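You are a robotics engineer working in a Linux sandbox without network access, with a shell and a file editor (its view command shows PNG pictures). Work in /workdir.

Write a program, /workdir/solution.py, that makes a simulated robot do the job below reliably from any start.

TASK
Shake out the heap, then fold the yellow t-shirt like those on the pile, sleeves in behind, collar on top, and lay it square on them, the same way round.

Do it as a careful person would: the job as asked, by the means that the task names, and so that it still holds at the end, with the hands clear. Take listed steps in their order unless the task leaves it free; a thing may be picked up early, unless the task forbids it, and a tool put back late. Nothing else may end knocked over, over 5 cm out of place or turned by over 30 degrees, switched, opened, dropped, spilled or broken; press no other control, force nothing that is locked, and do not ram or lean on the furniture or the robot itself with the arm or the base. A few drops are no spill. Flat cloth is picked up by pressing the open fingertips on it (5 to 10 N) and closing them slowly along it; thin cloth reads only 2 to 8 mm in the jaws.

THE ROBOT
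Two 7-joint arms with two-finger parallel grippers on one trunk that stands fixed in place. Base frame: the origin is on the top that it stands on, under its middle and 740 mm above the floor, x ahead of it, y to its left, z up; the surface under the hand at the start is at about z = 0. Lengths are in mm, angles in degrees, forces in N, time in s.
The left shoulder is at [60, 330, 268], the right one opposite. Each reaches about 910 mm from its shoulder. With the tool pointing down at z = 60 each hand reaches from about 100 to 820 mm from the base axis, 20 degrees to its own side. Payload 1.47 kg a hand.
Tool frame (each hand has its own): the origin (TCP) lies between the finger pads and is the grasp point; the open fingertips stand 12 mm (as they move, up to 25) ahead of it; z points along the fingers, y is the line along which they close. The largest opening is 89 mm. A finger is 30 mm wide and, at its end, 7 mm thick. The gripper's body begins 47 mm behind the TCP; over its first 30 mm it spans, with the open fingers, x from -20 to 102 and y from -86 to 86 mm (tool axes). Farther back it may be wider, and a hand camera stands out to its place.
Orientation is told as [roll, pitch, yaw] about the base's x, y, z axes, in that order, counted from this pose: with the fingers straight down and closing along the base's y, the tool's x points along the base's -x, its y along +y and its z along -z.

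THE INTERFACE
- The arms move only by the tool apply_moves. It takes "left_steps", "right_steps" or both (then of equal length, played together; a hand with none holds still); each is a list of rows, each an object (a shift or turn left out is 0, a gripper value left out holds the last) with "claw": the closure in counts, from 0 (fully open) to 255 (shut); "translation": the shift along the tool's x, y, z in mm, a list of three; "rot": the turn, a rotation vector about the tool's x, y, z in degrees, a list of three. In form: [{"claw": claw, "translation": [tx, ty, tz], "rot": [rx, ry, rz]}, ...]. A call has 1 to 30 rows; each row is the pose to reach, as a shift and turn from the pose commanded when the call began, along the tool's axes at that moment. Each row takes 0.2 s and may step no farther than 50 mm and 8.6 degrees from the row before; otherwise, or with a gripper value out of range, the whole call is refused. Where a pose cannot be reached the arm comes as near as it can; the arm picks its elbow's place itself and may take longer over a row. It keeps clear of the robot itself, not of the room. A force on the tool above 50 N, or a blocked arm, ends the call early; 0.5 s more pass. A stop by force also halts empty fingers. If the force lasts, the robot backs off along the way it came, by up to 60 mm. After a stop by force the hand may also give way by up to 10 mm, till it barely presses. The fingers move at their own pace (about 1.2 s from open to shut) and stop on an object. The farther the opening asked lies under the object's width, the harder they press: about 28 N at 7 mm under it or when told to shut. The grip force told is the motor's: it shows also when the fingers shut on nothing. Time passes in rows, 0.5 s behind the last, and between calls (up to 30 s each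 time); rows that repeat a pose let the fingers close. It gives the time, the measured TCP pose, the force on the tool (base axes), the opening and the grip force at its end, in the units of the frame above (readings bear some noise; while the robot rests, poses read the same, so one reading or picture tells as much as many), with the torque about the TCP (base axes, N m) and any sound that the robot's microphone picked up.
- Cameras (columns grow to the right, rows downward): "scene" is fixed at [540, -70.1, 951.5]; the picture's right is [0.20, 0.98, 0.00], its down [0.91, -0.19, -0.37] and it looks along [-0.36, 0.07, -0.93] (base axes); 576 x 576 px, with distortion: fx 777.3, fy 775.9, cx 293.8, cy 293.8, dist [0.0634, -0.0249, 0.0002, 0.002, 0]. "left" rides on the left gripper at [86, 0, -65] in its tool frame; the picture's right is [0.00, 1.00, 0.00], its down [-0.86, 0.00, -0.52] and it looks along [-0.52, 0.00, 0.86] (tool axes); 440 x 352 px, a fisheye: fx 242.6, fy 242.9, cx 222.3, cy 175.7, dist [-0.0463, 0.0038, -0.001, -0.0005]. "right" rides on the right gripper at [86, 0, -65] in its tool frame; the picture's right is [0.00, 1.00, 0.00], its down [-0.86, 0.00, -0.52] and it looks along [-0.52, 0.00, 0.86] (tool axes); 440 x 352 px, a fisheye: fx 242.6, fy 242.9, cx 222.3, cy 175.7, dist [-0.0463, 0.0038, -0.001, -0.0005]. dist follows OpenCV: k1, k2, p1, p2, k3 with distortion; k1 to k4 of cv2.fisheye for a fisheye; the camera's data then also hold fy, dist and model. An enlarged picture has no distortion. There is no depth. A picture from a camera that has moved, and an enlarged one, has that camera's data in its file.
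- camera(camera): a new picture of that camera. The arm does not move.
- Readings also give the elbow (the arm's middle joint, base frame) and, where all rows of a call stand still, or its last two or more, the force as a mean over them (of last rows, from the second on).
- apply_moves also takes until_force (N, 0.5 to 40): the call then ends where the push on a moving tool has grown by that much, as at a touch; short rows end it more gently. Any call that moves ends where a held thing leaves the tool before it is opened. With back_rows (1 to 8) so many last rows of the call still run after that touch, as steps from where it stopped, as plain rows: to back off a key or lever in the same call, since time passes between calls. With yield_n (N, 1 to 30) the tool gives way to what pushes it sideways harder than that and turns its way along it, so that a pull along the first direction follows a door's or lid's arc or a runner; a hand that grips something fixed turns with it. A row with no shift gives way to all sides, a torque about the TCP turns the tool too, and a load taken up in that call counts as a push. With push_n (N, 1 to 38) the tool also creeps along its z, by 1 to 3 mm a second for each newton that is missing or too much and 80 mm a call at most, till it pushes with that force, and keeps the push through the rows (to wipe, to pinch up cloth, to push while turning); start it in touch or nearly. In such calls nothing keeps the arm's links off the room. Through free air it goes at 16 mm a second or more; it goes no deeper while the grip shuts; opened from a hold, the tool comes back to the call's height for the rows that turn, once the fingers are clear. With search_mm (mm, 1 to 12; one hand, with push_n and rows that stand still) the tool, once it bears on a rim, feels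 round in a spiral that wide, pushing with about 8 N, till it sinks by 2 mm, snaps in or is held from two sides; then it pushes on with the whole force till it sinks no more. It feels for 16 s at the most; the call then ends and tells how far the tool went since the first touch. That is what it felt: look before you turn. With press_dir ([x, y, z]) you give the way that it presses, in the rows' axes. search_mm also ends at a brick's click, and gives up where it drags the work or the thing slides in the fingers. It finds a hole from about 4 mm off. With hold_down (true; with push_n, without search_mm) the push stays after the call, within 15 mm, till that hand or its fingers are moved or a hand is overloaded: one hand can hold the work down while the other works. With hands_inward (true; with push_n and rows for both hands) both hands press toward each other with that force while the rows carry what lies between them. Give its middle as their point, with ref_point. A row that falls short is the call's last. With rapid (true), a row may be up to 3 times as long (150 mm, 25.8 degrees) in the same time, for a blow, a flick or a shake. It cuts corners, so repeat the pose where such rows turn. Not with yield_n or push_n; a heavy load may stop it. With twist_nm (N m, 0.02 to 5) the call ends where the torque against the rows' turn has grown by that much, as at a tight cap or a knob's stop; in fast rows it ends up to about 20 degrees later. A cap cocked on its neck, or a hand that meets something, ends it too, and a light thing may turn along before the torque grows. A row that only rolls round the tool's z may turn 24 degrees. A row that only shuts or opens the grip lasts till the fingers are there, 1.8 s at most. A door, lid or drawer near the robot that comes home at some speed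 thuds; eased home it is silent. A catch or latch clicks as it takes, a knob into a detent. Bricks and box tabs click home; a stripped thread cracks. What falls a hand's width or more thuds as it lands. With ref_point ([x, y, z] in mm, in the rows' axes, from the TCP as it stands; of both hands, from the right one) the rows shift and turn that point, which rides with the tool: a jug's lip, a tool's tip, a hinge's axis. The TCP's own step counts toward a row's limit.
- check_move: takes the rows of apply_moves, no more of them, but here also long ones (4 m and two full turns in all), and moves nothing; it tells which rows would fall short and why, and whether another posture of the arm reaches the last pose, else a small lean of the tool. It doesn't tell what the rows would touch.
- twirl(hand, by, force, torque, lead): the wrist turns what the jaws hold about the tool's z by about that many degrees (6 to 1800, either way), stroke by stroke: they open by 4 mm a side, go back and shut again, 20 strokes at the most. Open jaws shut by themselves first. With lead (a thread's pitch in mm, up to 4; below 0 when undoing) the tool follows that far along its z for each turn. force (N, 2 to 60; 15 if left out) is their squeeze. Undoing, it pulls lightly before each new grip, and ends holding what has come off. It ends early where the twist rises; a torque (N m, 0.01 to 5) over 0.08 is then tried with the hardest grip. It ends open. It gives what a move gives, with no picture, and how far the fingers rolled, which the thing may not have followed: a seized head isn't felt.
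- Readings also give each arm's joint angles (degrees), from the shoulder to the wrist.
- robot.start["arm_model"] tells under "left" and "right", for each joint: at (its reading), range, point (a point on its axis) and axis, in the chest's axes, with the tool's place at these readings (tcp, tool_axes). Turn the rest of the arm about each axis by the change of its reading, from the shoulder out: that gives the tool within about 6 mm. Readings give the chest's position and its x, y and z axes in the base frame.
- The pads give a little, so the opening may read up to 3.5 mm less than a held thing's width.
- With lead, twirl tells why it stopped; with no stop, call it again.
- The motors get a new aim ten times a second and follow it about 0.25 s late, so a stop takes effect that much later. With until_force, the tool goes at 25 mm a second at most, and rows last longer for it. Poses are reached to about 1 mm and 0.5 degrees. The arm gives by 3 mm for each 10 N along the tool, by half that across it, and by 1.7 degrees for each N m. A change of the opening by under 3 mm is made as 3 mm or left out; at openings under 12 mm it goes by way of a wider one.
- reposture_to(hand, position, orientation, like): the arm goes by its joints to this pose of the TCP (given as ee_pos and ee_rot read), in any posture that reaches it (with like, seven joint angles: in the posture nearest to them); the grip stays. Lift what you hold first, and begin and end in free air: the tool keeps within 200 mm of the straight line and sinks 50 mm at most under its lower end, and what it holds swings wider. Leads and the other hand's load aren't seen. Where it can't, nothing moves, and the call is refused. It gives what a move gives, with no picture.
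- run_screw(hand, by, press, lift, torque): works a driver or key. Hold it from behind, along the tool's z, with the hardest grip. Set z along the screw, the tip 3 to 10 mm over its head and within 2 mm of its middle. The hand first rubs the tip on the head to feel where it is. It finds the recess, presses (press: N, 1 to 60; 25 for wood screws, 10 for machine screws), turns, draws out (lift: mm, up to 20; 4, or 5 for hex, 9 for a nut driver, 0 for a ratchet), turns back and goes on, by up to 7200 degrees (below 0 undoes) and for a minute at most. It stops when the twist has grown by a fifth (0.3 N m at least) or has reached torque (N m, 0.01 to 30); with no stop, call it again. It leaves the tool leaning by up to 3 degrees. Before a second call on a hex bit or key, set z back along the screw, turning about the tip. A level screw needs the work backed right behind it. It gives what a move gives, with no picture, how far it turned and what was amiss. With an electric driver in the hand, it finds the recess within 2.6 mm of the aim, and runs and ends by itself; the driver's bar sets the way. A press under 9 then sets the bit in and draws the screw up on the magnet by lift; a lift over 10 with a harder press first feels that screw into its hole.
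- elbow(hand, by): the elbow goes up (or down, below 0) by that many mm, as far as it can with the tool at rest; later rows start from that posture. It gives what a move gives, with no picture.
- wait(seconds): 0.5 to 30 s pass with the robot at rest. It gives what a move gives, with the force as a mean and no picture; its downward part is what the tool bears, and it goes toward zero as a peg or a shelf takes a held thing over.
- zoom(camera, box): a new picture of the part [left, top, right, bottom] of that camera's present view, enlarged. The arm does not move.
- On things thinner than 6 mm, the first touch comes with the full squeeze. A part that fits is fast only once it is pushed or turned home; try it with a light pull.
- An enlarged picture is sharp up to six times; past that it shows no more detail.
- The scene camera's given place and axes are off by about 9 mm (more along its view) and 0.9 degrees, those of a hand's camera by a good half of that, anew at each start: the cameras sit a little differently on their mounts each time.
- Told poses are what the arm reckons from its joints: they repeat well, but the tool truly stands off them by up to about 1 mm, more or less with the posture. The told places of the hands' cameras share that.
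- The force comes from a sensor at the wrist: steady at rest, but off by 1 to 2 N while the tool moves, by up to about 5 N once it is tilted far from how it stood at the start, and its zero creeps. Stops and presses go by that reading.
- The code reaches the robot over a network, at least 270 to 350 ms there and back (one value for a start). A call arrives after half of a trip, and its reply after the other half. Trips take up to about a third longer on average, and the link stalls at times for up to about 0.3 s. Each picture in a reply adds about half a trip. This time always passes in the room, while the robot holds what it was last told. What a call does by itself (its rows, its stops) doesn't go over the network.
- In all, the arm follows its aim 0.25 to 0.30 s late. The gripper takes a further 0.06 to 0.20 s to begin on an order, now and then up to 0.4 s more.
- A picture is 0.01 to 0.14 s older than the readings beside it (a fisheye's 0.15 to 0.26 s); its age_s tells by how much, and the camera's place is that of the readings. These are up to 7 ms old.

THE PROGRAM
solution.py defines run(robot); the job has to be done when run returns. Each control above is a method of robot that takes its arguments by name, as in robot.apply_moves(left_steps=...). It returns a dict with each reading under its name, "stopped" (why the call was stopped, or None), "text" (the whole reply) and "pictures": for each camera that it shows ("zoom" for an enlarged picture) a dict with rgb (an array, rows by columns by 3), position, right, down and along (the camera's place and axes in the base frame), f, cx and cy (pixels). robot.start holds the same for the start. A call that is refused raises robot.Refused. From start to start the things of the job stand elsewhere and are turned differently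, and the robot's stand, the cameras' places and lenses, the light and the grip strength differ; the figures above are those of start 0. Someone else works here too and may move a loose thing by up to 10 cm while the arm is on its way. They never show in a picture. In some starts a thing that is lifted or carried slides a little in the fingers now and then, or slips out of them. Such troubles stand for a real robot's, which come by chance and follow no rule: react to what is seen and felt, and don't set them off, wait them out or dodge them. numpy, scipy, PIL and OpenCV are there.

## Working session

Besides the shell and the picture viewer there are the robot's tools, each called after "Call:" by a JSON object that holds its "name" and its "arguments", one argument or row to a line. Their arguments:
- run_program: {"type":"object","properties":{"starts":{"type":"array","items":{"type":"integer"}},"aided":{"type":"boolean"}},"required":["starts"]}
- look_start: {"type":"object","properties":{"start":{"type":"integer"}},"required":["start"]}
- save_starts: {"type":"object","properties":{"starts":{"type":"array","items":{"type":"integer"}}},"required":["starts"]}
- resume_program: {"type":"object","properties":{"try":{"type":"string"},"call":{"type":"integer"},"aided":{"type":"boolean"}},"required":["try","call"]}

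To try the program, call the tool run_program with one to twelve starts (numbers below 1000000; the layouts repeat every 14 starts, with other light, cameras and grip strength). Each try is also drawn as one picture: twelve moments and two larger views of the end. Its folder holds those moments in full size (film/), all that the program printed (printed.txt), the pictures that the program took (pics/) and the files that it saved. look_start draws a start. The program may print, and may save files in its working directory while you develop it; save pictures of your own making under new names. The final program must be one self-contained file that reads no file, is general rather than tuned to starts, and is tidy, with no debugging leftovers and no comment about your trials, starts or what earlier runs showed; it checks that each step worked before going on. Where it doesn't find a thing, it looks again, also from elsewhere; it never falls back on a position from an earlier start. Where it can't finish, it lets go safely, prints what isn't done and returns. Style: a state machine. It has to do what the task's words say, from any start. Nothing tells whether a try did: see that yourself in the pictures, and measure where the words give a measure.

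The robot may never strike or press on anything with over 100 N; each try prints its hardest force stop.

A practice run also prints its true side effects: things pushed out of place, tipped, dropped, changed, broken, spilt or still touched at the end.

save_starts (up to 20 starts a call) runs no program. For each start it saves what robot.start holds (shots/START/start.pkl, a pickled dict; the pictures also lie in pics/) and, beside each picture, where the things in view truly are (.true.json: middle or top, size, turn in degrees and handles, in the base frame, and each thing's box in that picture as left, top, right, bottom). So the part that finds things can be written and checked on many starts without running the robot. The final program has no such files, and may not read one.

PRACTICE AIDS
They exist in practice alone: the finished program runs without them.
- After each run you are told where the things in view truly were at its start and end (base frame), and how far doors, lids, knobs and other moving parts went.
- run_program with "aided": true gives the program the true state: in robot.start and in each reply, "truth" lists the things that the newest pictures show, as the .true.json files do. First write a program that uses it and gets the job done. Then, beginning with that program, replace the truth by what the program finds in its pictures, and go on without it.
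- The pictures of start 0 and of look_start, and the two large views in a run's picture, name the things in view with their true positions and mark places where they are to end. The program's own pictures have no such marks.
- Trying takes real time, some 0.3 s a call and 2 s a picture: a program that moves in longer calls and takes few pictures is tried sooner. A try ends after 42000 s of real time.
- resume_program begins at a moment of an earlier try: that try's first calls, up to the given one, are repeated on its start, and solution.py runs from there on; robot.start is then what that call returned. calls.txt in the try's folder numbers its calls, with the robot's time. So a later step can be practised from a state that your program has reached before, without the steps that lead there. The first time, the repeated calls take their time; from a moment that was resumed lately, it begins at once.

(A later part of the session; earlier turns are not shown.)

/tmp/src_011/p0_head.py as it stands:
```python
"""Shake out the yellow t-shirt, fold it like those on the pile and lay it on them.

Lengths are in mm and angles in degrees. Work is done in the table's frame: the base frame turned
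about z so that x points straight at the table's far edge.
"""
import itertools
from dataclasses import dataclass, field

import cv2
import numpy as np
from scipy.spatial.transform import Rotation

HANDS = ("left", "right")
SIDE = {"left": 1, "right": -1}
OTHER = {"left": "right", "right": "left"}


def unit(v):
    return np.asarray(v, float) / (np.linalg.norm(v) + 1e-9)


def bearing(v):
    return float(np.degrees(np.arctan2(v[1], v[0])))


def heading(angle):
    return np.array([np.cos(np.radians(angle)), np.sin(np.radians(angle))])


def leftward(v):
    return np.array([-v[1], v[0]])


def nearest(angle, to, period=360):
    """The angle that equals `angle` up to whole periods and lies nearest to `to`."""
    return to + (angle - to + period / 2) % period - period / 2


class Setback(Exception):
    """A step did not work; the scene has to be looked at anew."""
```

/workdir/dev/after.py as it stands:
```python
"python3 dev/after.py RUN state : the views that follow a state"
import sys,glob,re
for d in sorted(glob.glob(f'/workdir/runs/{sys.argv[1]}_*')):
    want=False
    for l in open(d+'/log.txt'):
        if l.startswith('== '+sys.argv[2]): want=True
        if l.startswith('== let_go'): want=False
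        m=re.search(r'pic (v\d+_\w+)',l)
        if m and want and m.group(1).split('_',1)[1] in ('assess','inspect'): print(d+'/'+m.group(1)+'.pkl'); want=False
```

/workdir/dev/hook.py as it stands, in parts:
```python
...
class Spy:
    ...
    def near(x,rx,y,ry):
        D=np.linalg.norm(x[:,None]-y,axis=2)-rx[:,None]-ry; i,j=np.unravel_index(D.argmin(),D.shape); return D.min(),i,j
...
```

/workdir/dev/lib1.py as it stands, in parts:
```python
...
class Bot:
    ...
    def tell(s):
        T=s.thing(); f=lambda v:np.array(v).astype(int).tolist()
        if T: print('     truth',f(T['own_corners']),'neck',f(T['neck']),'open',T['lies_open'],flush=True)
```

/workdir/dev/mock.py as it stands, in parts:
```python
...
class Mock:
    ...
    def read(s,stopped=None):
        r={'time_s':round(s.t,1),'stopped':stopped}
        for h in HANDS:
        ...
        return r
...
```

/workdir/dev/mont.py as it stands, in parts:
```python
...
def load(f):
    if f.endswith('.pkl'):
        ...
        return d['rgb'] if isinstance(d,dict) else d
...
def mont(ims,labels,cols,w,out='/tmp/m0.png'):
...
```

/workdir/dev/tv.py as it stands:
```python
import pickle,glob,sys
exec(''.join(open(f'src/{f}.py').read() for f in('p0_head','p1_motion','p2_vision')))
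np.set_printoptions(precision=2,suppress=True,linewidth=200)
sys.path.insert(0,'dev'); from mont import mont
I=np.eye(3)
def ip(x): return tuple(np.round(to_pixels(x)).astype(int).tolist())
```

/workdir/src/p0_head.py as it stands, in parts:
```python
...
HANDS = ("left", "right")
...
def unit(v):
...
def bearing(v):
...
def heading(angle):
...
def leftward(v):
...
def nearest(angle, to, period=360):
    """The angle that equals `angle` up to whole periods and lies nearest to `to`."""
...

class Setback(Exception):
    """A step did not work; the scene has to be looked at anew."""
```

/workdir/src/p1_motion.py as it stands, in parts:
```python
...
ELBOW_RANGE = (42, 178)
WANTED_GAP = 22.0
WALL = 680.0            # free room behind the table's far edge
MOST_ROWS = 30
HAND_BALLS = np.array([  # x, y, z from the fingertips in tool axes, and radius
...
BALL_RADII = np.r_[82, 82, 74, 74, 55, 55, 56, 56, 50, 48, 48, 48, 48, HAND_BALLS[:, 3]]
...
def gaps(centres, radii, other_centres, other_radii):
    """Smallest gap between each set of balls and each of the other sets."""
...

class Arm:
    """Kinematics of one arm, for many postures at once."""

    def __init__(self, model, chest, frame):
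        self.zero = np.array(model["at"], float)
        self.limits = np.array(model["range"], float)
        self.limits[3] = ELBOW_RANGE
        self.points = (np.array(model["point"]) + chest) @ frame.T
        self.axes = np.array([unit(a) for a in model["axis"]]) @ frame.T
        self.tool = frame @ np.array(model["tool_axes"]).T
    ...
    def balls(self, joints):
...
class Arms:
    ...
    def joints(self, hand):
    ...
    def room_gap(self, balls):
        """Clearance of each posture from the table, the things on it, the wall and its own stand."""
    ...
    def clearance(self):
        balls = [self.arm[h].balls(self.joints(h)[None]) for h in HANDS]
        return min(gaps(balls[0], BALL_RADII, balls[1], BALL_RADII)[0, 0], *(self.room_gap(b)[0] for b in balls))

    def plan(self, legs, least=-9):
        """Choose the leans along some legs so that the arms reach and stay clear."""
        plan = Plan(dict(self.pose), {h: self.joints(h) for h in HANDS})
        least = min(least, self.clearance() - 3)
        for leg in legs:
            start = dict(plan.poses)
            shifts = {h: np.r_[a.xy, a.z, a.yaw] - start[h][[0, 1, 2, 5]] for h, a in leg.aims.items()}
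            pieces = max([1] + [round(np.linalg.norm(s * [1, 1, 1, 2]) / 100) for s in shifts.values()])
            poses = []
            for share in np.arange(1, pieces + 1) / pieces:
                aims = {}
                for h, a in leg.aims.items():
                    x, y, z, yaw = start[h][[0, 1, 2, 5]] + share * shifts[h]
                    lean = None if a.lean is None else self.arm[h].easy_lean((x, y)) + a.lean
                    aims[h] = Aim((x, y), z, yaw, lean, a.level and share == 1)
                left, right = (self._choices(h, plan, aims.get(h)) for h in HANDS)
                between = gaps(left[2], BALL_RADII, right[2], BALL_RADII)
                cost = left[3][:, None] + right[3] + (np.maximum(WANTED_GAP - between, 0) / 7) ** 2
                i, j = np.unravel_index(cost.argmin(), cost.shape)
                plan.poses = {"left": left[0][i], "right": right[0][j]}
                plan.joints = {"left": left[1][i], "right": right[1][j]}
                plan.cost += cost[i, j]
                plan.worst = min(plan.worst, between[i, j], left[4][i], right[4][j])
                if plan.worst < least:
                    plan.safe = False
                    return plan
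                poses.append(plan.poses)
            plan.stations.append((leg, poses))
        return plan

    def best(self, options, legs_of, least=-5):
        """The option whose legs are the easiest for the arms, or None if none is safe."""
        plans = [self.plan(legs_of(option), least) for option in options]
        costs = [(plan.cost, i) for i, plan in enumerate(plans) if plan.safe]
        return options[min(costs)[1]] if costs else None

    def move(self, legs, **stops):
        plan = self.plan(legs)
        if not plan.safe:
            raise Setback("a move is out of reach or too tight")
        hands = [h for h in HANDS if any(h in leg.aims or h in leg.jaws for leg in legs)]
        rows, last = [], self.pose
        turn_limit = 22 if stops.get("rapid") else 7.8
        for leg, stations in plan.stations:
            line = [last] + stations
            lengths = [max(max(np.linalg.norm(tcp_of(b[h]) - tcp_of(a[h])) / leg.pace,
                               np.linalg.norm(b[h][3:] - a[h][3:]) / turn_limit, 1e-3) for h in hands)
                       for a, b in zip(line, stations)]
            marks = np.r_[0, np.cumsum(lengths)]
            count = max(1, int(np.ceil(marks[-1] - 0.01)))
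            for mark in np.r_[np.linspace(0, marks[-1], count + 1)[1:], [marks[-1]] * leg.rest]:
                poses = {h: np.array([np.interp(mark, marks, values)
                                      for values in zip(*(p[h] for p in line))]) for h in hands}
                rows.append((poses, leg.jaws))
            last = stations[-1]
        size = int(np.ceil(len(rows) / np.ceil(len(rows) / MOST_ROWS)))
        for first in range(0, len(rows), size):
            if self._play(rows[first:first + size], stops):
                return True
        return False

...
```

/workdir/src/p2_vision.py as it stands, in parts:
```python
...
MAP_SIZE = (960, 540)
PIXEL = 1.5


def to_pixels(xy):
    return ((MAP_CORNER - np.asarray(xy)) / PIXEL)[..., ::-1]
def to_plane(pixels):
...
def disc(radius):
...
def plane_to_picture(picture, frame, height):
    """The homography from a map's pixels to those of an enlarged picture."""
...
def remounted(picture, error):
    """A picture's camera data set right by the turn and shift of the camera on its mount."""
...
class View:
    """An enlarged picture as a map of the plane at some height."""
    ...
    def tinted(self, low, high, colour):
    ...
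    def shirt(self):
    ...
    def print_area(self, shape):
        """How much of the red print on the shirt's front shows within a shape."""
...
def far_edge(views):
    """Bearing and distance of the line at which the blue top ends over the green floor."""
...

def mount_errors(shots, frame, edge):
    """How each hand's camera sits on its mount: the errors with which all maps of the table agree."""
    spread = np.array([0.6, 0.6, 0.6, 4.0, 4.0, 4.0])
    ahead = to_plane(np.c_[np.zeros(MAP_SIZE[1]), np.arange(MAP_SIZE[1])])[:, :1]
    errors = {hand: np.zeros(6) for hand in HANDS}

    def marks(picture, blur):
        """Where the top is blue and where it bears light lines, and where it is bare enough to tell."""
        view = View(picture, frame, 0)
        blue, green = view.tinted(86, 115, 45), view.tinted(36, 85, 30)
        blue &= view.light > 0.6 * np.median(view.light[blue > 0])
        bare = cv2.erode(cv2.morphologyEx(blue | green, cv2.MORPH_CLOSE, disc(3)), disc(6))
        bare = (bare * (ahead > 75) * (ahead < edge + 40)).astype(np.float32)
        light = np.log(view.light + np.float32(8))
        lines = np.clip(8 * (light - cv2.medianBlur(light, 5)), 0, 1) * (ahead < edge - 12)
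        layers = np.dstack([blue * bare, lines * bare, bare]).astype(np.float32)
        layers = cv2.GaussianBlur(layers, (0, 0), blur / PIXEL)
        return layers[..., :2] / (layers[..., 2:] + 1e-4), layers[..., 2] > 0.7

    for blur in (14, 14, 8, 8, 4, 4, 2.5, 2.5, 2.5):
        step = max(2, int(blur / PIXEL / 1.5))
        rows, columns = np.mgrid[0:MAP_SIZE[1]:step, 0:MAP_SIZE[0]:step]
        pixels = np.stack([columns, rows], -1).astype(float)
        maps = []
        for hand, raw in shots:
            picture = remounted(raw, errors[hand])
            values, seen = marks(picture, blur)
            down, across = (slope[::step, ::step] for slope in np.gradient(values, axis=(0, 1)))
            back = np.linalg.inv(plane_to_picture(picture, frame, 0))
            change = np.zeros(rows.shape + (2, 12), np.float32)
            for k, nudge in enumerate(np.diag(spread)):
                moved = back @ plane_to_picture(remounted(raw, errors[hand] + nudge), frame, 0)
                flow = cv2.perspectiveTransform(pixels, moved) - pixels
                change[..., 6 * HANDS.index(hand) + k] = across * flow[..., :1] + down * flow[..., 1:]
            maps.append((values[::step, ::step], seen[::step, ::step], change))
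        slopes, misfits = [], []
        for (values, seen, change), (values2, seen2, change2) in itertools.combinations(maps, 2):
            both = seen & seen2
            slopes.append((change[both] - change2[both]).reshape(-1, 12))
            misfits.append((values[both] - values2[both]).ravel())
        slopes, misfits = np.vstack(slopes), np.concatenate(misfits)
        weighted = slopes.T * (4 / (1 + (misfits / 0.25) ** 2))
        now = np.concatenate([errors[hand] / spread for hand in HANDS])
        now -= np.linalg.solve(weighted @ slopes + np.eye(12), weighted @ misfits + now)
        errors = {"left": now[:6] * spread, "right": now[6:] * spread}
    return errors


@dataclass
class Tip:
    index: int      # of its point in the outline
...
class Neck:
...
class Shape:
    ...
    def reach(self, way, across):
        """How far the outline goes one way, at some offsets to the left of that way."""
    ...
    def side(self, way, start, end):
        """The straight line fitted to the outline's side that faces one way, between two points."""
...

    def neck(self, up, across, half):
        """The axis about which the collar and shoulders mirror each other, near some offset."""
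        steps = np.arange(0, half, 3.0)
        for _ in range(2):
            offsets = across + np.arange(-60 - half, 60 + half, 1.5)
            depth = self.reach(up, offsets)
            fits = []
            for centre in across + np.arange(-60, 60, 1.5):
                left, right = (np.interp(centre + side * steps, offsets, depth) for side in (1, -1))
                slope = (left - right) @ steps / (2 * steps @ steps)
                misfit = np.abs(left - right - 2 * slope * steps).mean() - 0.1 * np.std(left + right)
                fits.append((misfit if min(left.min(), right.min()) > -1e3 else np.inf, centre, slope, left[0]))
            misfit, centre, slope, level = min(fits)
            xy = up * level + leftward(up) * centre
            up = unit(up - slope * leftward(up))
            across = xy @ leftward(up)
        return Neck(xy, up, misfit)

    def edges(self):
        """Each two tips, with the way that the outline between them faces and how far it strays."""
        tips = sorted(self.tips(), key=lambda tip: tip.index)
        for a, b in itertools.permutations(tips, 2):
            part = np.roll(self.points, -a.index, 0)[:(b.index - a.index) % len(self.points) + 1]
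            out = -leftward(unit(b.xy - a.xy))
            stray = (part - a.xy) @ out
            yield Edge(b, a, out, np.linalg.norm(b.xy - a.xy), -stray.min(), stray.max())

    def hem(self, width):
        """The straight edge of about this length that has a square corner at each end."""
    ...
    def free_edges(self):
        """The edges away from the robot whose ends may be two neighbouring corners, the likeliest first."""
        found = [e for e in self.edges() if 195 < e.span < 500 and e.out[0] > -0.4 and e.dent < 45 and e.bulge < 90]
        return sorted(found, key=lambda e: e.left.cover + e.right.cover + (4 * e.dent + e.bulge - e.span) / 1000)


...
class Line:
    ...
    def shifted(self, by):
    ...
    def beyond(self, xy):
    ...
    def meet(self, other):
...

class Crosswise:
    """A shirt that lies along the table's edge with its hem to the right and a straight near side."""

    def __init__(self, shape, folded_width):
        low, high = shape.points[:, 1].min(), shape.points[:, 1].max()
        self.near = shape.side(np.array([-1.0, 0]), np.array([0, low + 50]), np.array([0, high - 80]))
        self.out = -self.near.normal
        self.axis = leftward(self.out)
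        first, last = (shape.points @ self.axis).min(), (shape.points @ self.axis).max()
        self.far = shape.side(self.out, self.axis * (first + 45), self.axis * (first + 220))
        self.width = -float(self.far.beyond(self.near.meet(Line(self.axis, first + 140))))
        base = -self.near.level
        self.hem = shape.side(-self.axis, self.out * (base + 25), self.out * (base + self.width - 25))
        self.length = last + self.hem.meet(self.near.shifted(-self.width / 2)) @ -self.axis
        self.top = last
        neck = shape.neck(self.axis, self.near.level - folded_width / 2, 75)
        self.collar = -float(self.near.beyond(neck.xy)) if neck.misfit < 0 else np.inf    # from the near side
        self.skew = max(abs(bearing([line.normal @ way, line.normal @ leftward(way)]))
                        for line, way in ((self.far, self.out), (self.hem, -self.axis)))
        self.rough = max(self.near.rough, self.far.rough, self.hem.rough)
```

```bash
cd /workdir; cp -r src /tmp/src_014; python3 - <<'E'
import re
p='/workdir/src/p2_vision.py'; s=open(p).read()
a=s.index('def mount_errors'); b=s.index('@dataclass\nclass Tip')
new='''def mount_errors(shots, frame, edge):
    """How each camera sits on its mount: the errors with which all maps of the table agree."""
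    ahead = to_plane(np.c_[np.zeros(MAP_SIZE[1]), np.arange(MAP_SIZE[1])])[:, :1]
    spreads = np.concatenate([np.repeat(MOUNT_SPREAD[camera], 3) for camera in CAMERAS])
    parts = {camera: slice(6 * i, 6 * i + 6) for i, camera in enumerate(CAMERAS)}
    errors = np.zeros(len(spreads))

    def marks(picture, blur):
        """Where the top is blue and where it bears light lines, and where it is bare enough to tell."""
        view = View(picture, frame, 0)
        blue, green = view.tinted(86, 115, 45), view.tinted(36, 85, 30)
        blue &= view.light > 0.6 * np.median(view.light[blue > 0])
        bare = cv2.erode(cv2.morphologyEx(blue | green, cv2.MORPH_CLOSE, disc(3)), disc(6))
        bare = (bare * (ahead > 75) * (ahead < edge + 40)).astype(np.float32)
        light = np.log(view.light + np.float32(8))
        lines = np.clip(8 * (light - cv2.medianBlur(light, 5)), 0, 1) * (ahead < edge - 12)
        layers = np.dstack([blue * bare, lines * bare, bare]).astype(np.float32)
        layers = cv2.GaussianBlur(layers, (0, 0), blur / PIXEL)
        return layers[..., :2] / (layers[..., 2:] + 1e-4), layers[..., 2] > 0.7

    for blur in (14, 14, 14, 8, 8, 8, 4, 4, 2.5, 2.5, 2.5):
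        step = max(2, int(blur / PIXEL / 1.5))
        rows, columns = np.mgrid[0:MAP_SIZE[1]:step, 0:MAP_SIZE[0]:step]
        pixels = np.stack([columns, rows], -1).astype(float)
        maps = []
        for camera, raw in shots:
            part = parts[camera]
            picture = remounted(raw, errors[part])
            values, seen = marks(picture, blur)
            down, across = (slope[::step, ::step] for slope in np.gradient(values, axis=(0, 1)))
            back = np.linalg.inv(plane_to_picture(picture, frame, 0))
            change = np.zeros(rows.shape + (2, len(errors)), np.float32)
            for k, nudge in enumerate(np.diag(spreads[part])):
                moved = back @ plane_to_picture(remounted(raw, errors[part] + nudge), frame, 0)
                flow = cv2.perspectiveTransform(pixels, moved) - pixels
                change[..., part.start + k] = across * flow[..., :1] + down * flow[..., 1:]
            maps.append((values[::step, ::step], seen[::step, ::step], change))
        normal, pull = np.eye(len(errors)), errors / spreads
        for (values, seen, change), (values2, seen2, change2) in itertools.combinations(maps, 2):
            both = seen & seen2
            slopes = (change[both] - change2[both]).reshape(-1, len(errors))
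            misfits = (values[both] - values2[both]).ravel()
            weighted = slopes.T * (4 / (1 + (misfits / 0.25) ** 2))
            normal, pull = normal + weighted @ slopes, pull + weighted @ misfits
        errors = errors - spreads * np.linalg.solve(normal, pull)
    return {camera: errors[part] for camera, part in parts.items()}


'''
s=s[:a]+new+s[b:]
s=s.replace("PIXEL = 1.5\n",'PIXEL = 1.5\nCAMERAS = HANDS + ("scene",)\nMOUNT_SPREAD = {"left": (0.6, 4.0), "right": (0.6, 4.0), "scene": (1.0, 10.0)}    # turn and shift\n')
open(p,'w').write(s)
E
cat > dev/scal.py <<'E'
exec(open('/workdir/dev/tv.py').read())
import json,time
from PIL import Image
ims=[];labs=[]
for S in sys.argv[1:]:
    d=f'runs/014_start{S}'; v=pickle.load(open(d+'/v01_survey.pkl','rb')); fr,edge=v['frame'],v['edge']
    js=sorted(glob.glob(d+'/pics/*_zoom.json'))[:6]; shots=[]
    for h,j in zip(['left','right','left','left','right','right'],js):
        p={k:np.array(x) for k,x in json.load(open(j)).items()}; p['rgb']=np.array(Image.open(j[:-4]+'png').convert('RGB')); shots.append((h,p))
    p=dict(pickle.load(open(f'shots/{S}/start.pkl','rb'))['pictures']['scene']); K=np.array([[p['f'],0,p['cx']],[0,p['fy'],p['cy']],[0,0,1]]); K2=K.copy(); K2[1,1]=p['f']
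    p['rgb']=cv2.undistort(p['rgb'],K,np.array(p['dist']),None,K2); p['position']=np.array(p['position']); shots.append(('scene',p))
    t=time.time(); e=mount_errors(shots,fr,edge); print(S,'%.1f'%(time.time()-t),e['scene'],e['left']-v['mem']['errors']['left'])
    a=View(remounted(p,e['scene']),fr,0).rgb; b=View(remounted(shots[0][1],e['left']),fr,0).rgb
    yy,xx=np.mgrid[:a.shape[0],:a.shape[1]]; m=((yy//45+xx//45)%2==0)&(a.max(2)>0)
    im=np.where(m[...,None],a,b); A=ip((560,330)); B=ip((20,-400)); ims.append(im[A[1]:B[1],A[0]:B[0]]); labs.append(S)
mont(ims,labs,4,480)
E
python3 dev/scal.py 112 113 114 115 116 118 119 120 122 123 124 125
```

```text
112 4.7 [-1.82 -0.07 -0.08 -4.5  -1.83 -0.31] [-0.01 -0.06 -0.09 -0.58  0.09 -1.65]
113 5.1 [-0.78 -0.25  0.29 -3.94 11.58  6.57] [-0.01 -0.    0.   -0.01  0.06 -0.16]
114 5.0 [ 0.38 -0.21 -0.54 -8.12 -5.89 -4.73] [-0.02  0.01 -0.08 -0.02  0.22 -0.01]
115 4.5 [ 0.44 -0.49  0.67 -7.4   3.59 -6.69] [ 0.01 -0.03 -0.   -0.26 -0.03 -0.62]
116 4.8 [-0.46 -0.54  0.76 -8.07  9.07  2.48] [-0.02 -0.03 -0.03 -0.32  0.25 -0.37]
118 4.7 [-0.18  0.41  1.22  4.81 -2.87 13.93] [ 0.01 -0.02 -0.06 -0.18  0.01 -0.63]
119 4.7 [-0.2  -0.64  0.35  5.06 -1.36  2.53] [-0.01 -0.16  0.73 -2.1  -1.16  0.36]
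120 5.0 [ 0.05  0.88 -1.43 14.81 -7.    5.84] [-0.33 -0.09 -0.97 -3.09  4.01  5.57]
122 5.0 [ 0.57  0.86  1.06  6.41 -2.61  1.25] [-0.01 -0.01 -0.03 -0.06  0.17 -0.6 ]
123 4.9 [-1.46  2.27  0.02 26.38 13.12  1.93] [ 0.23 -0.78  0.36 -8.37 -2.77 -2.22]
124 4.9 [ -0.52  -0.35   0.75   1.52   0.64 -16.82] [-0.05 -0.01  0.07  0.03  0.34 -0.27]
125 5.2 [ -0.92  -0.04   0.84 -11.48  17.42 -11.16] [-0.01 -0.03 -0.03 -0.34  0.13 -0.24]
```

View /tmp/m0.png

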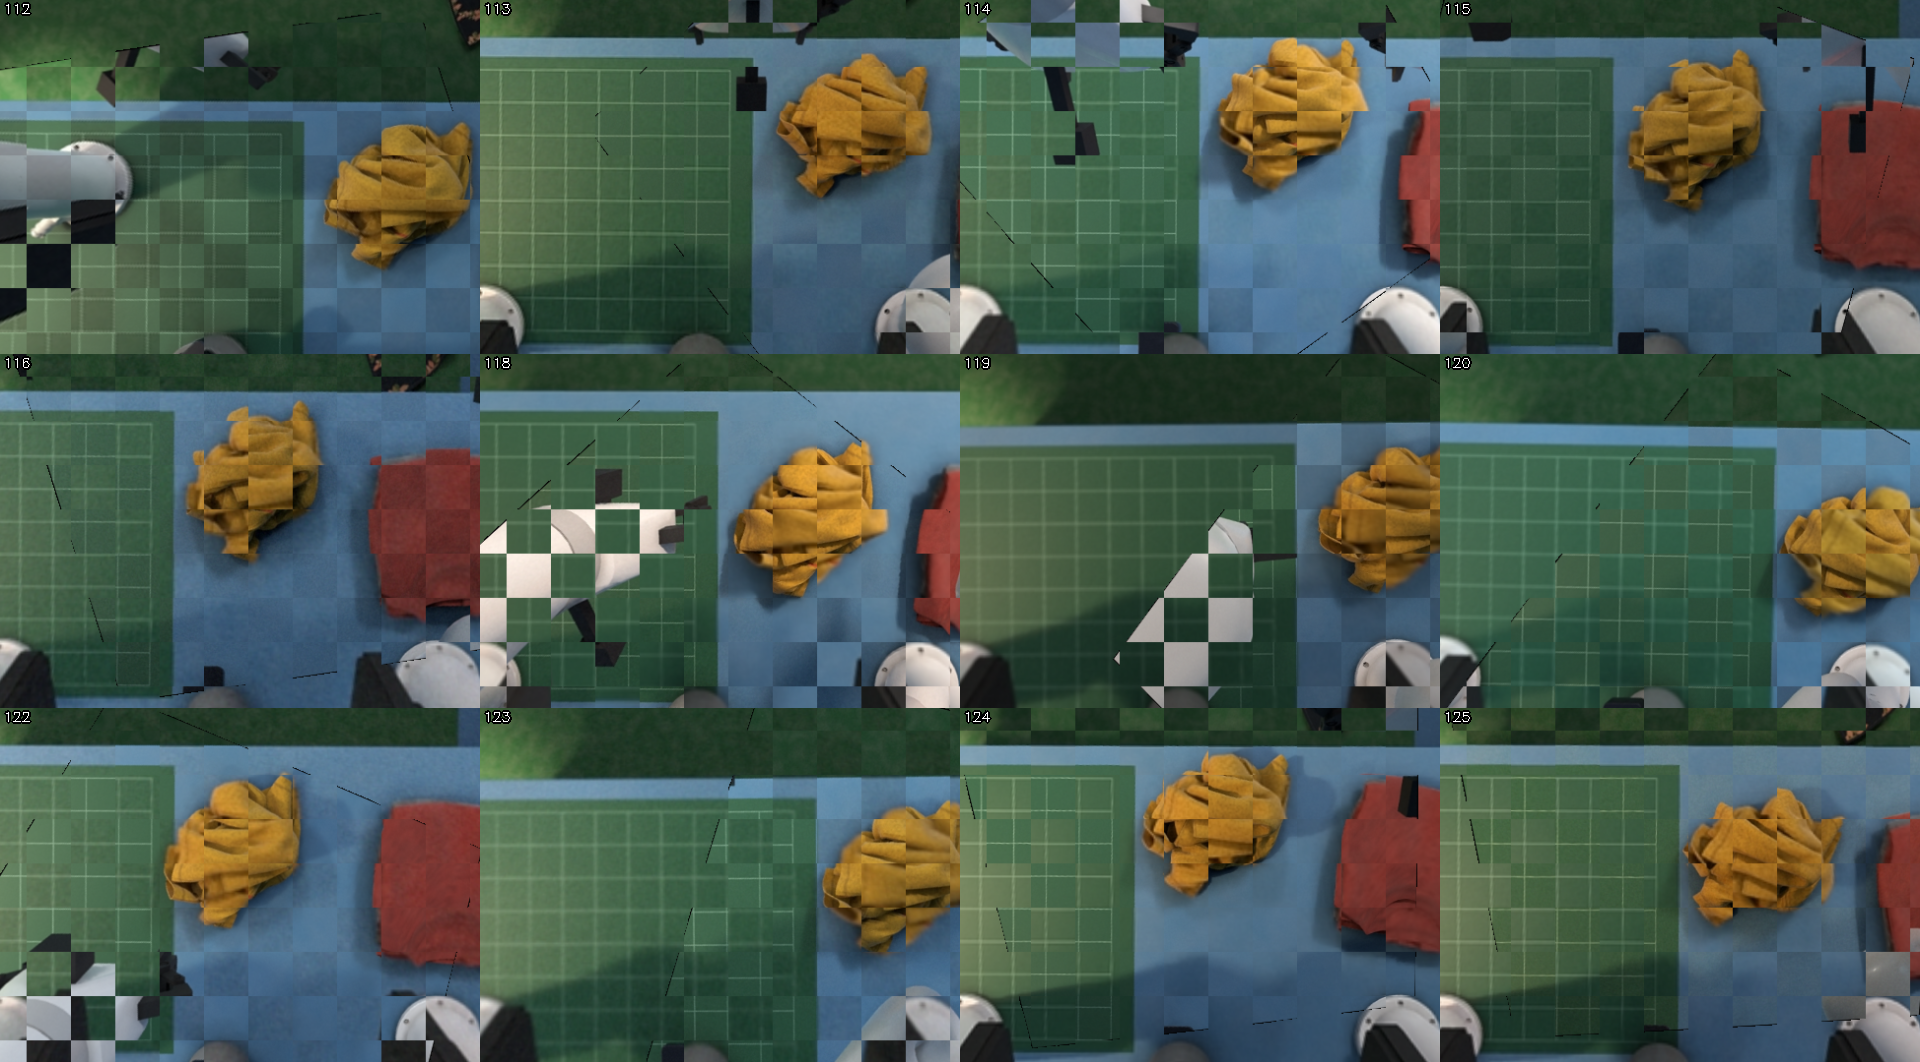

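```bash
cd /workdir; cat > dev/scal2.py <<'E'
exec(open('/workdir/dev/tv.py').read())
import json,time
from PIL import Image
def shots_of(S):
    d=f'runs/014_start{S}'; v=pickle.load(open(d+'/v01_survey.pkl','rb')); fr,edge=v['frame'],v['edge']
    js=sorted(glob.glob(d+'/pics/*_zoom.json'))[:6]; shots=[]
    for h,j in zip(['left','right','left','left','right','right'],js):
        p={k:np.array(x) for k,x in json.load(open(j)).items()}; p['rgb']=np.array(Image.open(j[:-4]+'png').convert('RGB')); shots.append((h,p))
    p=dict(pickle.load(open(f'shots/{S}/start.pkl','rb'))['pictures']['scene']); K=np.array([[p['f'],0,p['cx']],[0,p['fy'],p['cy']],[0,0,1]]); K2=K.copy(); K2[1,1]=p['f']
    p['rgb']=cv2.undistort(p['rgb'],K,np.array(p['dist']),None,K2); p['position']=np.array(p['position']); shots.append(('scene',p))
    return shots,fr,edge,v
if __name__=='__main__':
  ims=[];labs=[]
  for S in sys.argv[1:]:
    shots,fr,edge,v=shots_of(S); e=mount_errors(shots,fr,edge); print(S,e,v['mem']['errors'])
    for h,p in shots:
        w=View(remounted(p,e[h]),fr,0); im=w.rgb.copy(); print('   ',h,far_edge([w]))
        for x in(100,200,300,400): cv2.line(im,ip((x,330)),ip((x,-400)),(255,0,0),1)
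        for y in(100,-100): cv2.line(im,ip((560,y)),ip((20,y)),(255,0,0),1)
        A=ip((520,250)); B=ip((40,-300)); ims.append(im[A[1]:B[1],A[0]:B[0]]); labs.append(S+h)
  mont(ims,labs,7,280)
E
python3 dev/scal2.py 119 120 123
```

```text
119 {'left': array([ 0.3 , -0.45,  0.47, -4.56,  0.91,  4.78]), 'right': array([ 0.  , -0.38,  0.75, -2.3 ,  4.86,  5.77]), 'scene': array([-0.2 , -0.64,  0.35,  5.06, -1.36,  2.53])} {'left': array([ 0.3 , -0.29, -0.26, -2.46,  2.07,  4.42]), 'right': array([ 0.06, -0.5 ,  0.61,  0.08,  5.39, -0.28])}
    left (0.8113021850585938, 453.2666450582299)
    right (0.15950775146484375, 455.8442087535106)
    left (0.8174972534179688, 452.03005372200704)
    left None
    right (0.9810256958007812, 453.70523122032967)
    right (0.9999160766601562, 452.5927136126564)
    scene (0.475128173828125, 453.4480171314857)
120 {'left': array([-0.16,  0.23, -0.64, -1.89,  6.1 , 10.74]), 'right': array([ 0.09,  0.35, -0.67,  0.42,  2.42, 10.17]), 'scene': array([ 0.05,  0.88, -1.43, 14.81, -7.  ,  5.84])} {'left': array([0.17, 0.32, 0.32, 1.2 , 2.09, 5.16]), 'right': array([-0.08, -0.49,  0.12, -0.23, -4.19, -6.2 ])}
    left (-0.8141708374023438, 451.86953981085696)
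    right (-0.9238967895507812, 455.22910343688943)
    left (-0.7964553833007812, 453.7682051330138)
    left None
    right (-0.8147048950195312, 452.37147767797734)
    right (-1.0864028930664062, 451.2557954075168)
    scene (-0.7143173217773438, 450.8556244999495)
123 {'left': array([ 0.06, -0.57,  0.85, -6.53,  2.  , -3.43]), 'right': array([-0.42, -0.23,  1.04, -1.1 ,  7.78, -0.47]), 'scene': array([-1.46,  2.27,  0.02, 26.38, 13.12,  1.93])} {'left': array([-0.17,  0.21,  0.48,  1.85,  4.77, -1.21]), 'right': array([-0.13, -0.03,  0.64, -0.63,  5.65,  1.52])}
    left (0.62744140625, 453.8490879106799)
    right (0.46612548828125, 455.39140232181194)
    left (0.6566085815429688, 452.9959815430894)
    left None
    right (0.553924560546875, 453.7329689357441)
    right (0.7306137084960938, 452.8443337431634)
    scene (0.6455307006835938, 452.7778566487034)
```

View /tmp/m0.png

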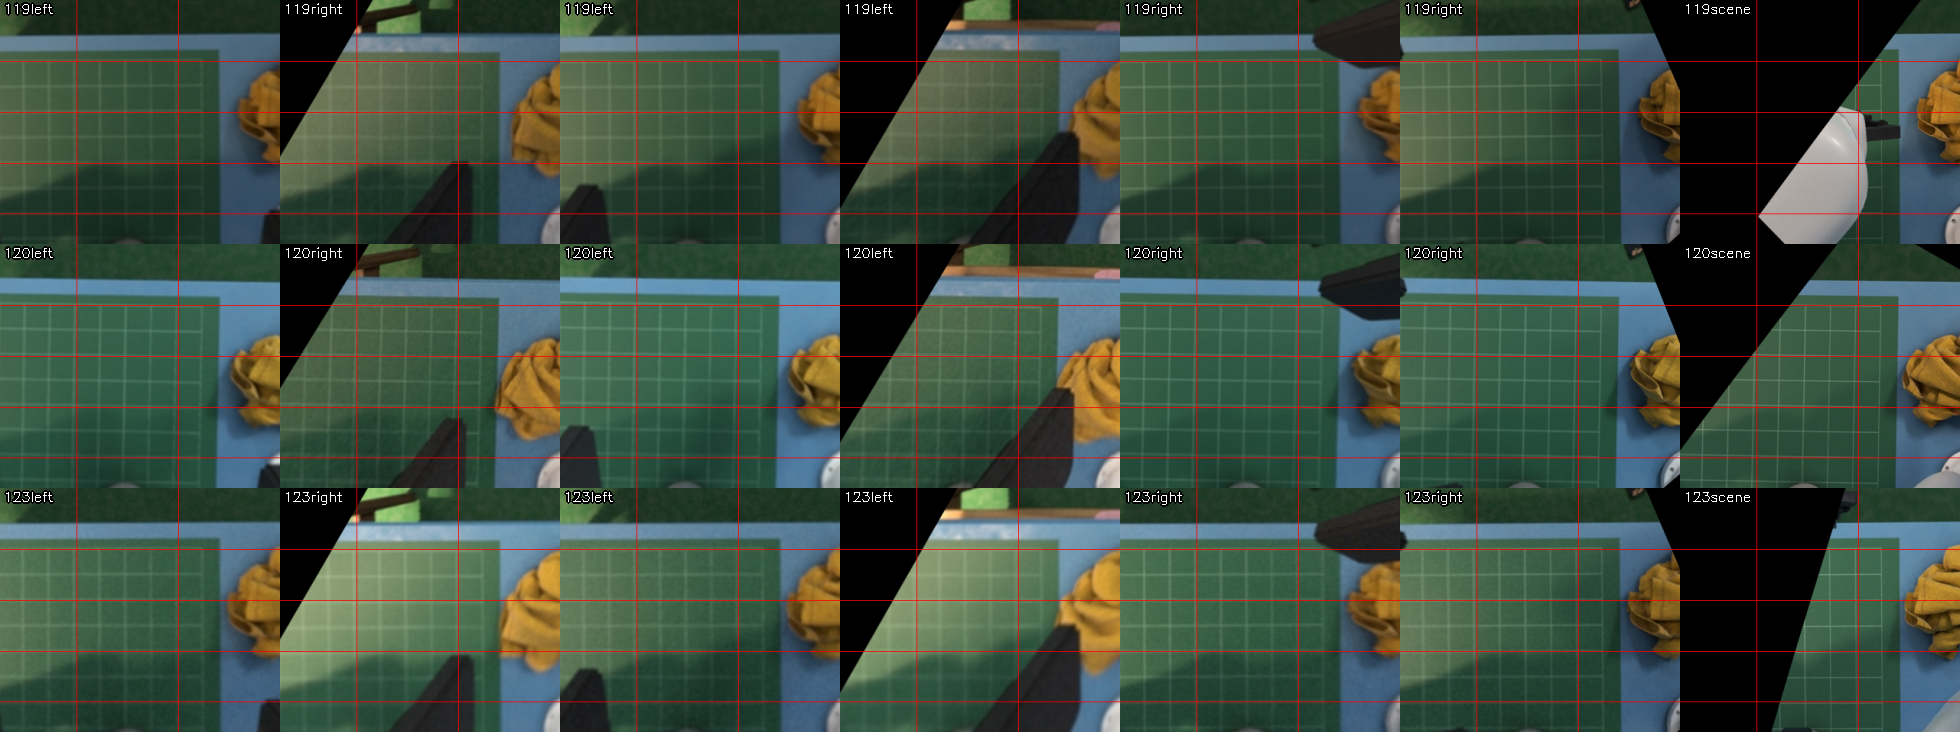

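```bash
cd /workdir; cp /tmp/src_014/p2_vision.py src/p2_vision.py; rm dev/scal.py dev/scal2.py; python3 - <<'E'
def sub(p,pairs):
    s=open(p).read()
    for a,b in pairs:
        assert s.count(a)==1,(s.count(a),a)
        s=s.replace(a,b)
    open(p,'w').write(s)
def between(s,a,b): 
    i=s.index(a); return s[i:s.index(b,i)]

# ---- motion
p='/workdir/src/p1_motion.py'
sub(p,[
('WANTED_GAP = 22.0\n','WANTED_GAP = 22.0\nARM_PADDING = 12.0      # kept between the two arms on top of any other clearance\n'),
('''class Arm:
''','''def arm_gaps(left_balls, right_balls):
    return gaps(left_balls, BALL_RADII, right_balls, BALL_RADII) - ARM_PADDING


class Arm:
'''),
('return min(gaps(balls[0], BALL_RADII, balls[1], BALL_RADII)[0, 0], *(self.room_gap(b)[0] for b in balls))','return min(arm_gaps(*balls)[0, 0], *(self.room_gap(b)[0] for b in balls))'),
('between = gaps(left[2], BALL_RADII, right[2], BALL_RADII)','between = arm_gaps(left[2], right[2])'),
('''                plan.poses = {"left": left[0][i], "right": right[0][j]}
                plan.joints = {"left": left[1][i], "right": right[1][j]}
                plan.cost += cost[i, j]
                plan.worst = min(plan.worst, between[i, j], left[4][i], right[4][j])
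''','''                joints = {"left": left[1][i], "right": right[1][j]}
                passing = arm_gaps(*(self.arm[h].balls(np.linspace(plan.joints[h], joints[h], 5)[1:])
                                     for h in HANDS))
                plan.poses, plan.joints = {"left": left[0][i], "right": right[0][j]}, joints
                plan.cost += cost[i, j]
                plan.worst = min(plan.worst, passing.diagonal().min(), left[4][i], right[4][j])
'''),
('def best(self, options, legs_of, least=-5):','def best(self, options, legs_of, least=0):'),
('''    def move(self, legs, **stops):''','''    def first_clear(self, ways, least):
        """The first of some lists of legs that keeps a clearance, or else the last one."""
        for legs in ways:
            if self.plan(legs, least).worst >= least:
                break
        return legs

    def move(self, legs, **stops):'''),
])

# ---- vision
p='/workdir/src/p2_vision.py'; s=open(p).read()
sub(p,[
(between(s,'    def neck(self','    def edges(self)'),'''    def neck(self, up, across, half, search=60):
        """The collar's middle near some offset: the outline dips there and is mirrored about it."""
        steps = np.arange(0, half, 3.0)
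        for _ in range(2):
            offsets = across + np.arange(-search - half, search + half, 1.5)
            depth = self.reach(up, offsets)
            fits = []
            for centre in across + np.arange(-search, search, 1.5):
                left, right = (np.interp(centre + side * steps, offsets, depth) for side in (1, -1))
                slope = (left - right) @ steps / (2 * steps @ steps)
                mean = (left + right) / 2
                dip = mean[(steps > 40) & (steps < 70)].max() - mean[0]
                misfit = np.abs(left - right - 2 * slope * steps).mean() - 0.2 * np.std(mean)
                if min(left.min(), right.min()) > -1e3 and 4 < dip < 35:
                    fits.append((misfit, centre, slope, left[0]))
            if not fits:
                return None
            misfit, centre, slope, level = min(fits)
            xy = up * level + leftward(up) * centre
            up = unit(up - slope * leftward(up))
            across, search = xy @ leftward(up), 20
        return Neck(xy, up, misfit) if misfit < 1.5 else None

    def far_neck(self):
        """The neck of a shirt whose shoulders lie open on the side away from the robot."""
        ups = [heading(angle) for angle in (-20, 0, 20)]
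        necks = [self.neck(up, self.centre @ leftward(up), 115, 150) for up in ups]
        return min(filter(None, necks), key=lambda neck: neck.misfit, default=None)

'''),
('+ (4 * e.dent + e.bulge - e.span) / 1000)','- 0.15 * e.out[0]\n                      + (4 * e.dent + e.bulge - e.span) / 1000)'),
(s[s.index('class Crosswise'):],'''class Crosswise:
    """A shirt that lies along the table's edge with its hem to the right."""

    def __init__(self, shape, folded_width, sides_folded=False):
        ahead = np.array([1.0, 0])
        low, high = shape.points[:, 1].min(), shape.points[:, 1].max()
        self.near = shape.side(-ahead, np.array([0, low + 50]), np.array([0, high - 80]))
        self.far = shape.side(ahead, np.array([0, low + 50]), np.array([0, high - 80 if sides_folded else low + 230]))
        self.out = unit(self.far.normal - self.near.normal * sides_folded)
        self.axis = leftward(self.out)
        first, self.top = (shape.points @ self.axis).min(), (shape.points @ self.axis).max()
        corner = self.far.meet(Line(self.axis, first))
        self.hem = shape.side(-self.axis, corner - 25 * self.out, corner - 175 * self.out)
        self.length = self.top - self.hem.meet(self.far.shifted(-100)) @ self.axis
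        self.widths = [-self.near.beyond(self.far.meet(Line(self.axis, at))) for at in (first + 30, self.top - 50)]
        self.beyond = self.far.beyond(shape.points).max()      # the sleeve, or what sticks out
        self.hem_skew = abs(angle_between(self.hem.normal, -self.axis))
        self.taper = abs(angle_between(self.far.normal, -self.near.normal))
        neck = shape.neck(self.axis, self.near.level - folded_width / 2, 75, 45)
        self.collar = -float(self.near.beyond(neck.xy)) if neck else np.inf     # from the near side
'''),
])
sub('/workdir/src/p0_head.py',[('class Setback','''def angle_between(a, b):
    return nearest(bearing(b) - bearing(a), 0)


class Setback''')])
E
cat > dev/necks.py <<'E'
exec(open('/workdir/dev/tv.py').read())
import time
for f in sys.argv[1:]:
    d=pickle.load(open(f,'rb')); s=View(d['pic'],d['frame'],4).shirt(); T=d['truth'].get('yellow t-shirt'); t=time.time()
    n=s.far_neck(); tr=(d['frame']@T['neck'])[:2]
    print(f[9:],None if n is None else ((n.xy-tr).round(),round(bearing(n.up)),round(n.misfit,1)),'%.2f'%(time.time()-t))
E
python3 dev/necks.py runs/014_*/v*take_sleeve.pkl
cat > dev/cross.py <<'E'
exec(open('/workdir/dev/tv.py').read())
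for f in sys.argv[2:]:
    d=pickle.load(open(f,'rb')); v=View(d['pic'],d['frame'],4); s=v.shirt(); T=d['truth'].get('yellow t-shirt'); l=Crosswise(s,210,int(sys.argv[1]))
    print(f.split('start')[-1][:7],'w %.0f %.0f len %.0f hemskew %.1f taper %.1f rough %.0f/%.0f/%.0f beyond %.0f ang %.1f collar %.0f'%(*l.widths,l.length,l.hem_skew,l.taper,l.near.rough,l.far.rough,l.hem.rough,l.beyond,bearing(l.out),l.collar),'true %.0f'%-l.near.beyond((d['frame']@T['neck'])[:2]) if T else '','print',int(v.print_area(s)))
E
python3 dev/cross.py 0 $(python3 dev/after.py 014 lay_and) runs/014_start122/v08_assess.pkl; python3 dev/cross.py 1 $(python3 dev/after.py 014 fold_far)
```

```text
start112/v06_take_sleeve.pkl (array([-2., -4.]), 0, np.float64(-0.9)) 0.03
start112/v09_take_sleeve.pkl (array([101.,  15.]), -13, np.float64(0.2)) 0.03
start113/v05_take_sleeve.pkl None 0.03
start113/v07_take_sleeve.pkl (array([ 1., -1.]), -3, np.float64(0.8)) 0.03
start113/v09_take_sleeve.pkl None 0.03
start114/v05_take_sleeve.pkl (array([-108., -247.]), -62, np.float64(-0.7)) 0.03
start114/v08_take_sleeve.pkl (array([1., 1.]), 34, np.float64(-0.9)) 0.03
start115/v05_take_sleeve.pkl (array([-1., -2.]), 17, np.float64(-1.1)) 0.03
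start115/v06_take_sleeve.pkl (array([-1., -1.]), 17, np.float64(-1.2)) 0.03
start115/v07_take_sleeve.pkl (array([-1., -1.]), 17, np.float64(-1.3)) 0.03
start115/v09_take_sleeve.pkl (array([34., 11.]), -35, np.float64(-0.9)) 0.03
start115/v12_take_sleeve.pkl (array([-3.,  1.]), 35, np.float64(-0.0)) 0.03
start116/v05_take_sleeve.pkl (array([-3.,  3.]), 32, np.float64(-0.6)) 0.03
start118/v05_take_sleeve.pkl (array([77., 67.]), -19, np.float64(0.9)) 0.03
start118/v09_take_sleeve.pkl (array([ -98., -268.]), -61, np.float64(-0.9)) 0.03
start119/v06_take_sleeve.pkl (array([0., 2.]), 12, np.float64(-1.1)) 0.03
start120/v08_take_sleeve.pkl (array([-0., -2.]), 20, np.float64(-0.6)) 0.03
start122/v05_take_sleeve.pkl (array([-2.,  2.]), 28, np.float64(-1.2)) 0.03
start123/v06_take_sleeve.pkl (array([-2.,  1.]), 36, np.float64(-1.0)) 0.03
start123/v08_take_sleeve.pkl None 0.03
start123/v10_take_sleeve.pkl (array([-2.,  1.]), 21, np.float64(-0.8)) 0.03
start124/v05_take_sleeve.pkl (array([-1.,  0.]), 30, np.float64(-0.6)) 0.03
start125/v05_take_sleeve.pkl (array([-1., -1.]), 22, np.float64(-0.5)) 0.03
start125/v08_take_sleeve.pkl None 0.03
114/v09 w 268 313 len 458 hemskew 5.6 taper 6.6 rough 6/1/1 beyond 50 ang -11.2 collar 124 true 124 print 0
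115/v13 w 260 275 len 390 hemskew 8.1 taper 2.5 rough 3/44/1 beyond 90 ang 4.3 collar 82 true 84 print 0
116/v06 w 237 256 len 439 hemskew 0.3 taper 3.1 rough 5/3/2 beyond 96 ang 7.3 collar 78 true 79 print 0
116/v07 w 292 264 len 479 hemskew 0.8 taper 4.0 rough 7/1/1 beyond 94 ang 7.2 collar 83 true 81 print 1406
116/v08 w 294 268 len 479 hemskew 0.4 taper 3.7 rough 5/2/1 beyond 86 ang 7.3 collar 78 true 79 print 0
118/v10 w 264 281 len 424 hemskew 9.3 taper 2.6 rough 6/31/2 beyond 88 ang 0.3 collar 80 true 82 print 0
118/v11 w 272 290 len 446 hemskew 2.7 taper 2.7 rough 6/1/2 beyond 91 ang -2.3 collar 96 true 97 print 1251
119/v07 w 229 211 len 432 hemskew 5.6 taper 2.8 rough 2/2/3 beyond 92 ang 6.0 collar inf true 25 print 0
122/v06 w 250 261 len 449 hemskew 1.2 taper 1.7 rough 5/1/1 beyond 93 ang 8.4 collar 77 true 82 print 0
123/v11 w 239 207 len 436 hemskew 12.8 taper 4.9 rough 5/7/7 beyond 102 ang 6.0 collar inf true 35 print 0
124/v06 w 276 270 len 470 hemskew 3.5 taper 0.9 rough 3/1/1 beyond 96 ang 1.5 collar 79 true 83 print 0
125/v06 w 186 351 len 413 hemskew 23.6 taper 26.1 rough 4/32/3 beyond 30 ang -23.7 collar inf true 130 print 0
122/v08 w 242 196 len 482 hemskew 1.2 taper 6.5 rough 2/1/1 beyond 94 ang 4.4 collar inf true 11 print 0
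116/v09 w 196 179 len 485 hemskew 3.2 taper 2.4 rough 4/7/4 beyond 7 ang 6.0 collar 76 true 79 print 4
122/v07 w 191 176 len 449 hemskew 1.7 taper 2.3 rough 6/33/2 beyond 33 ang 11.1 collar 76 true 83 print 0
124/v07 w 201 191 len 470 hemskew 6.5 taper 1.4 rough 5/4/6 beyond 4 ang 1.9 collar 78 true 81 print 0
```

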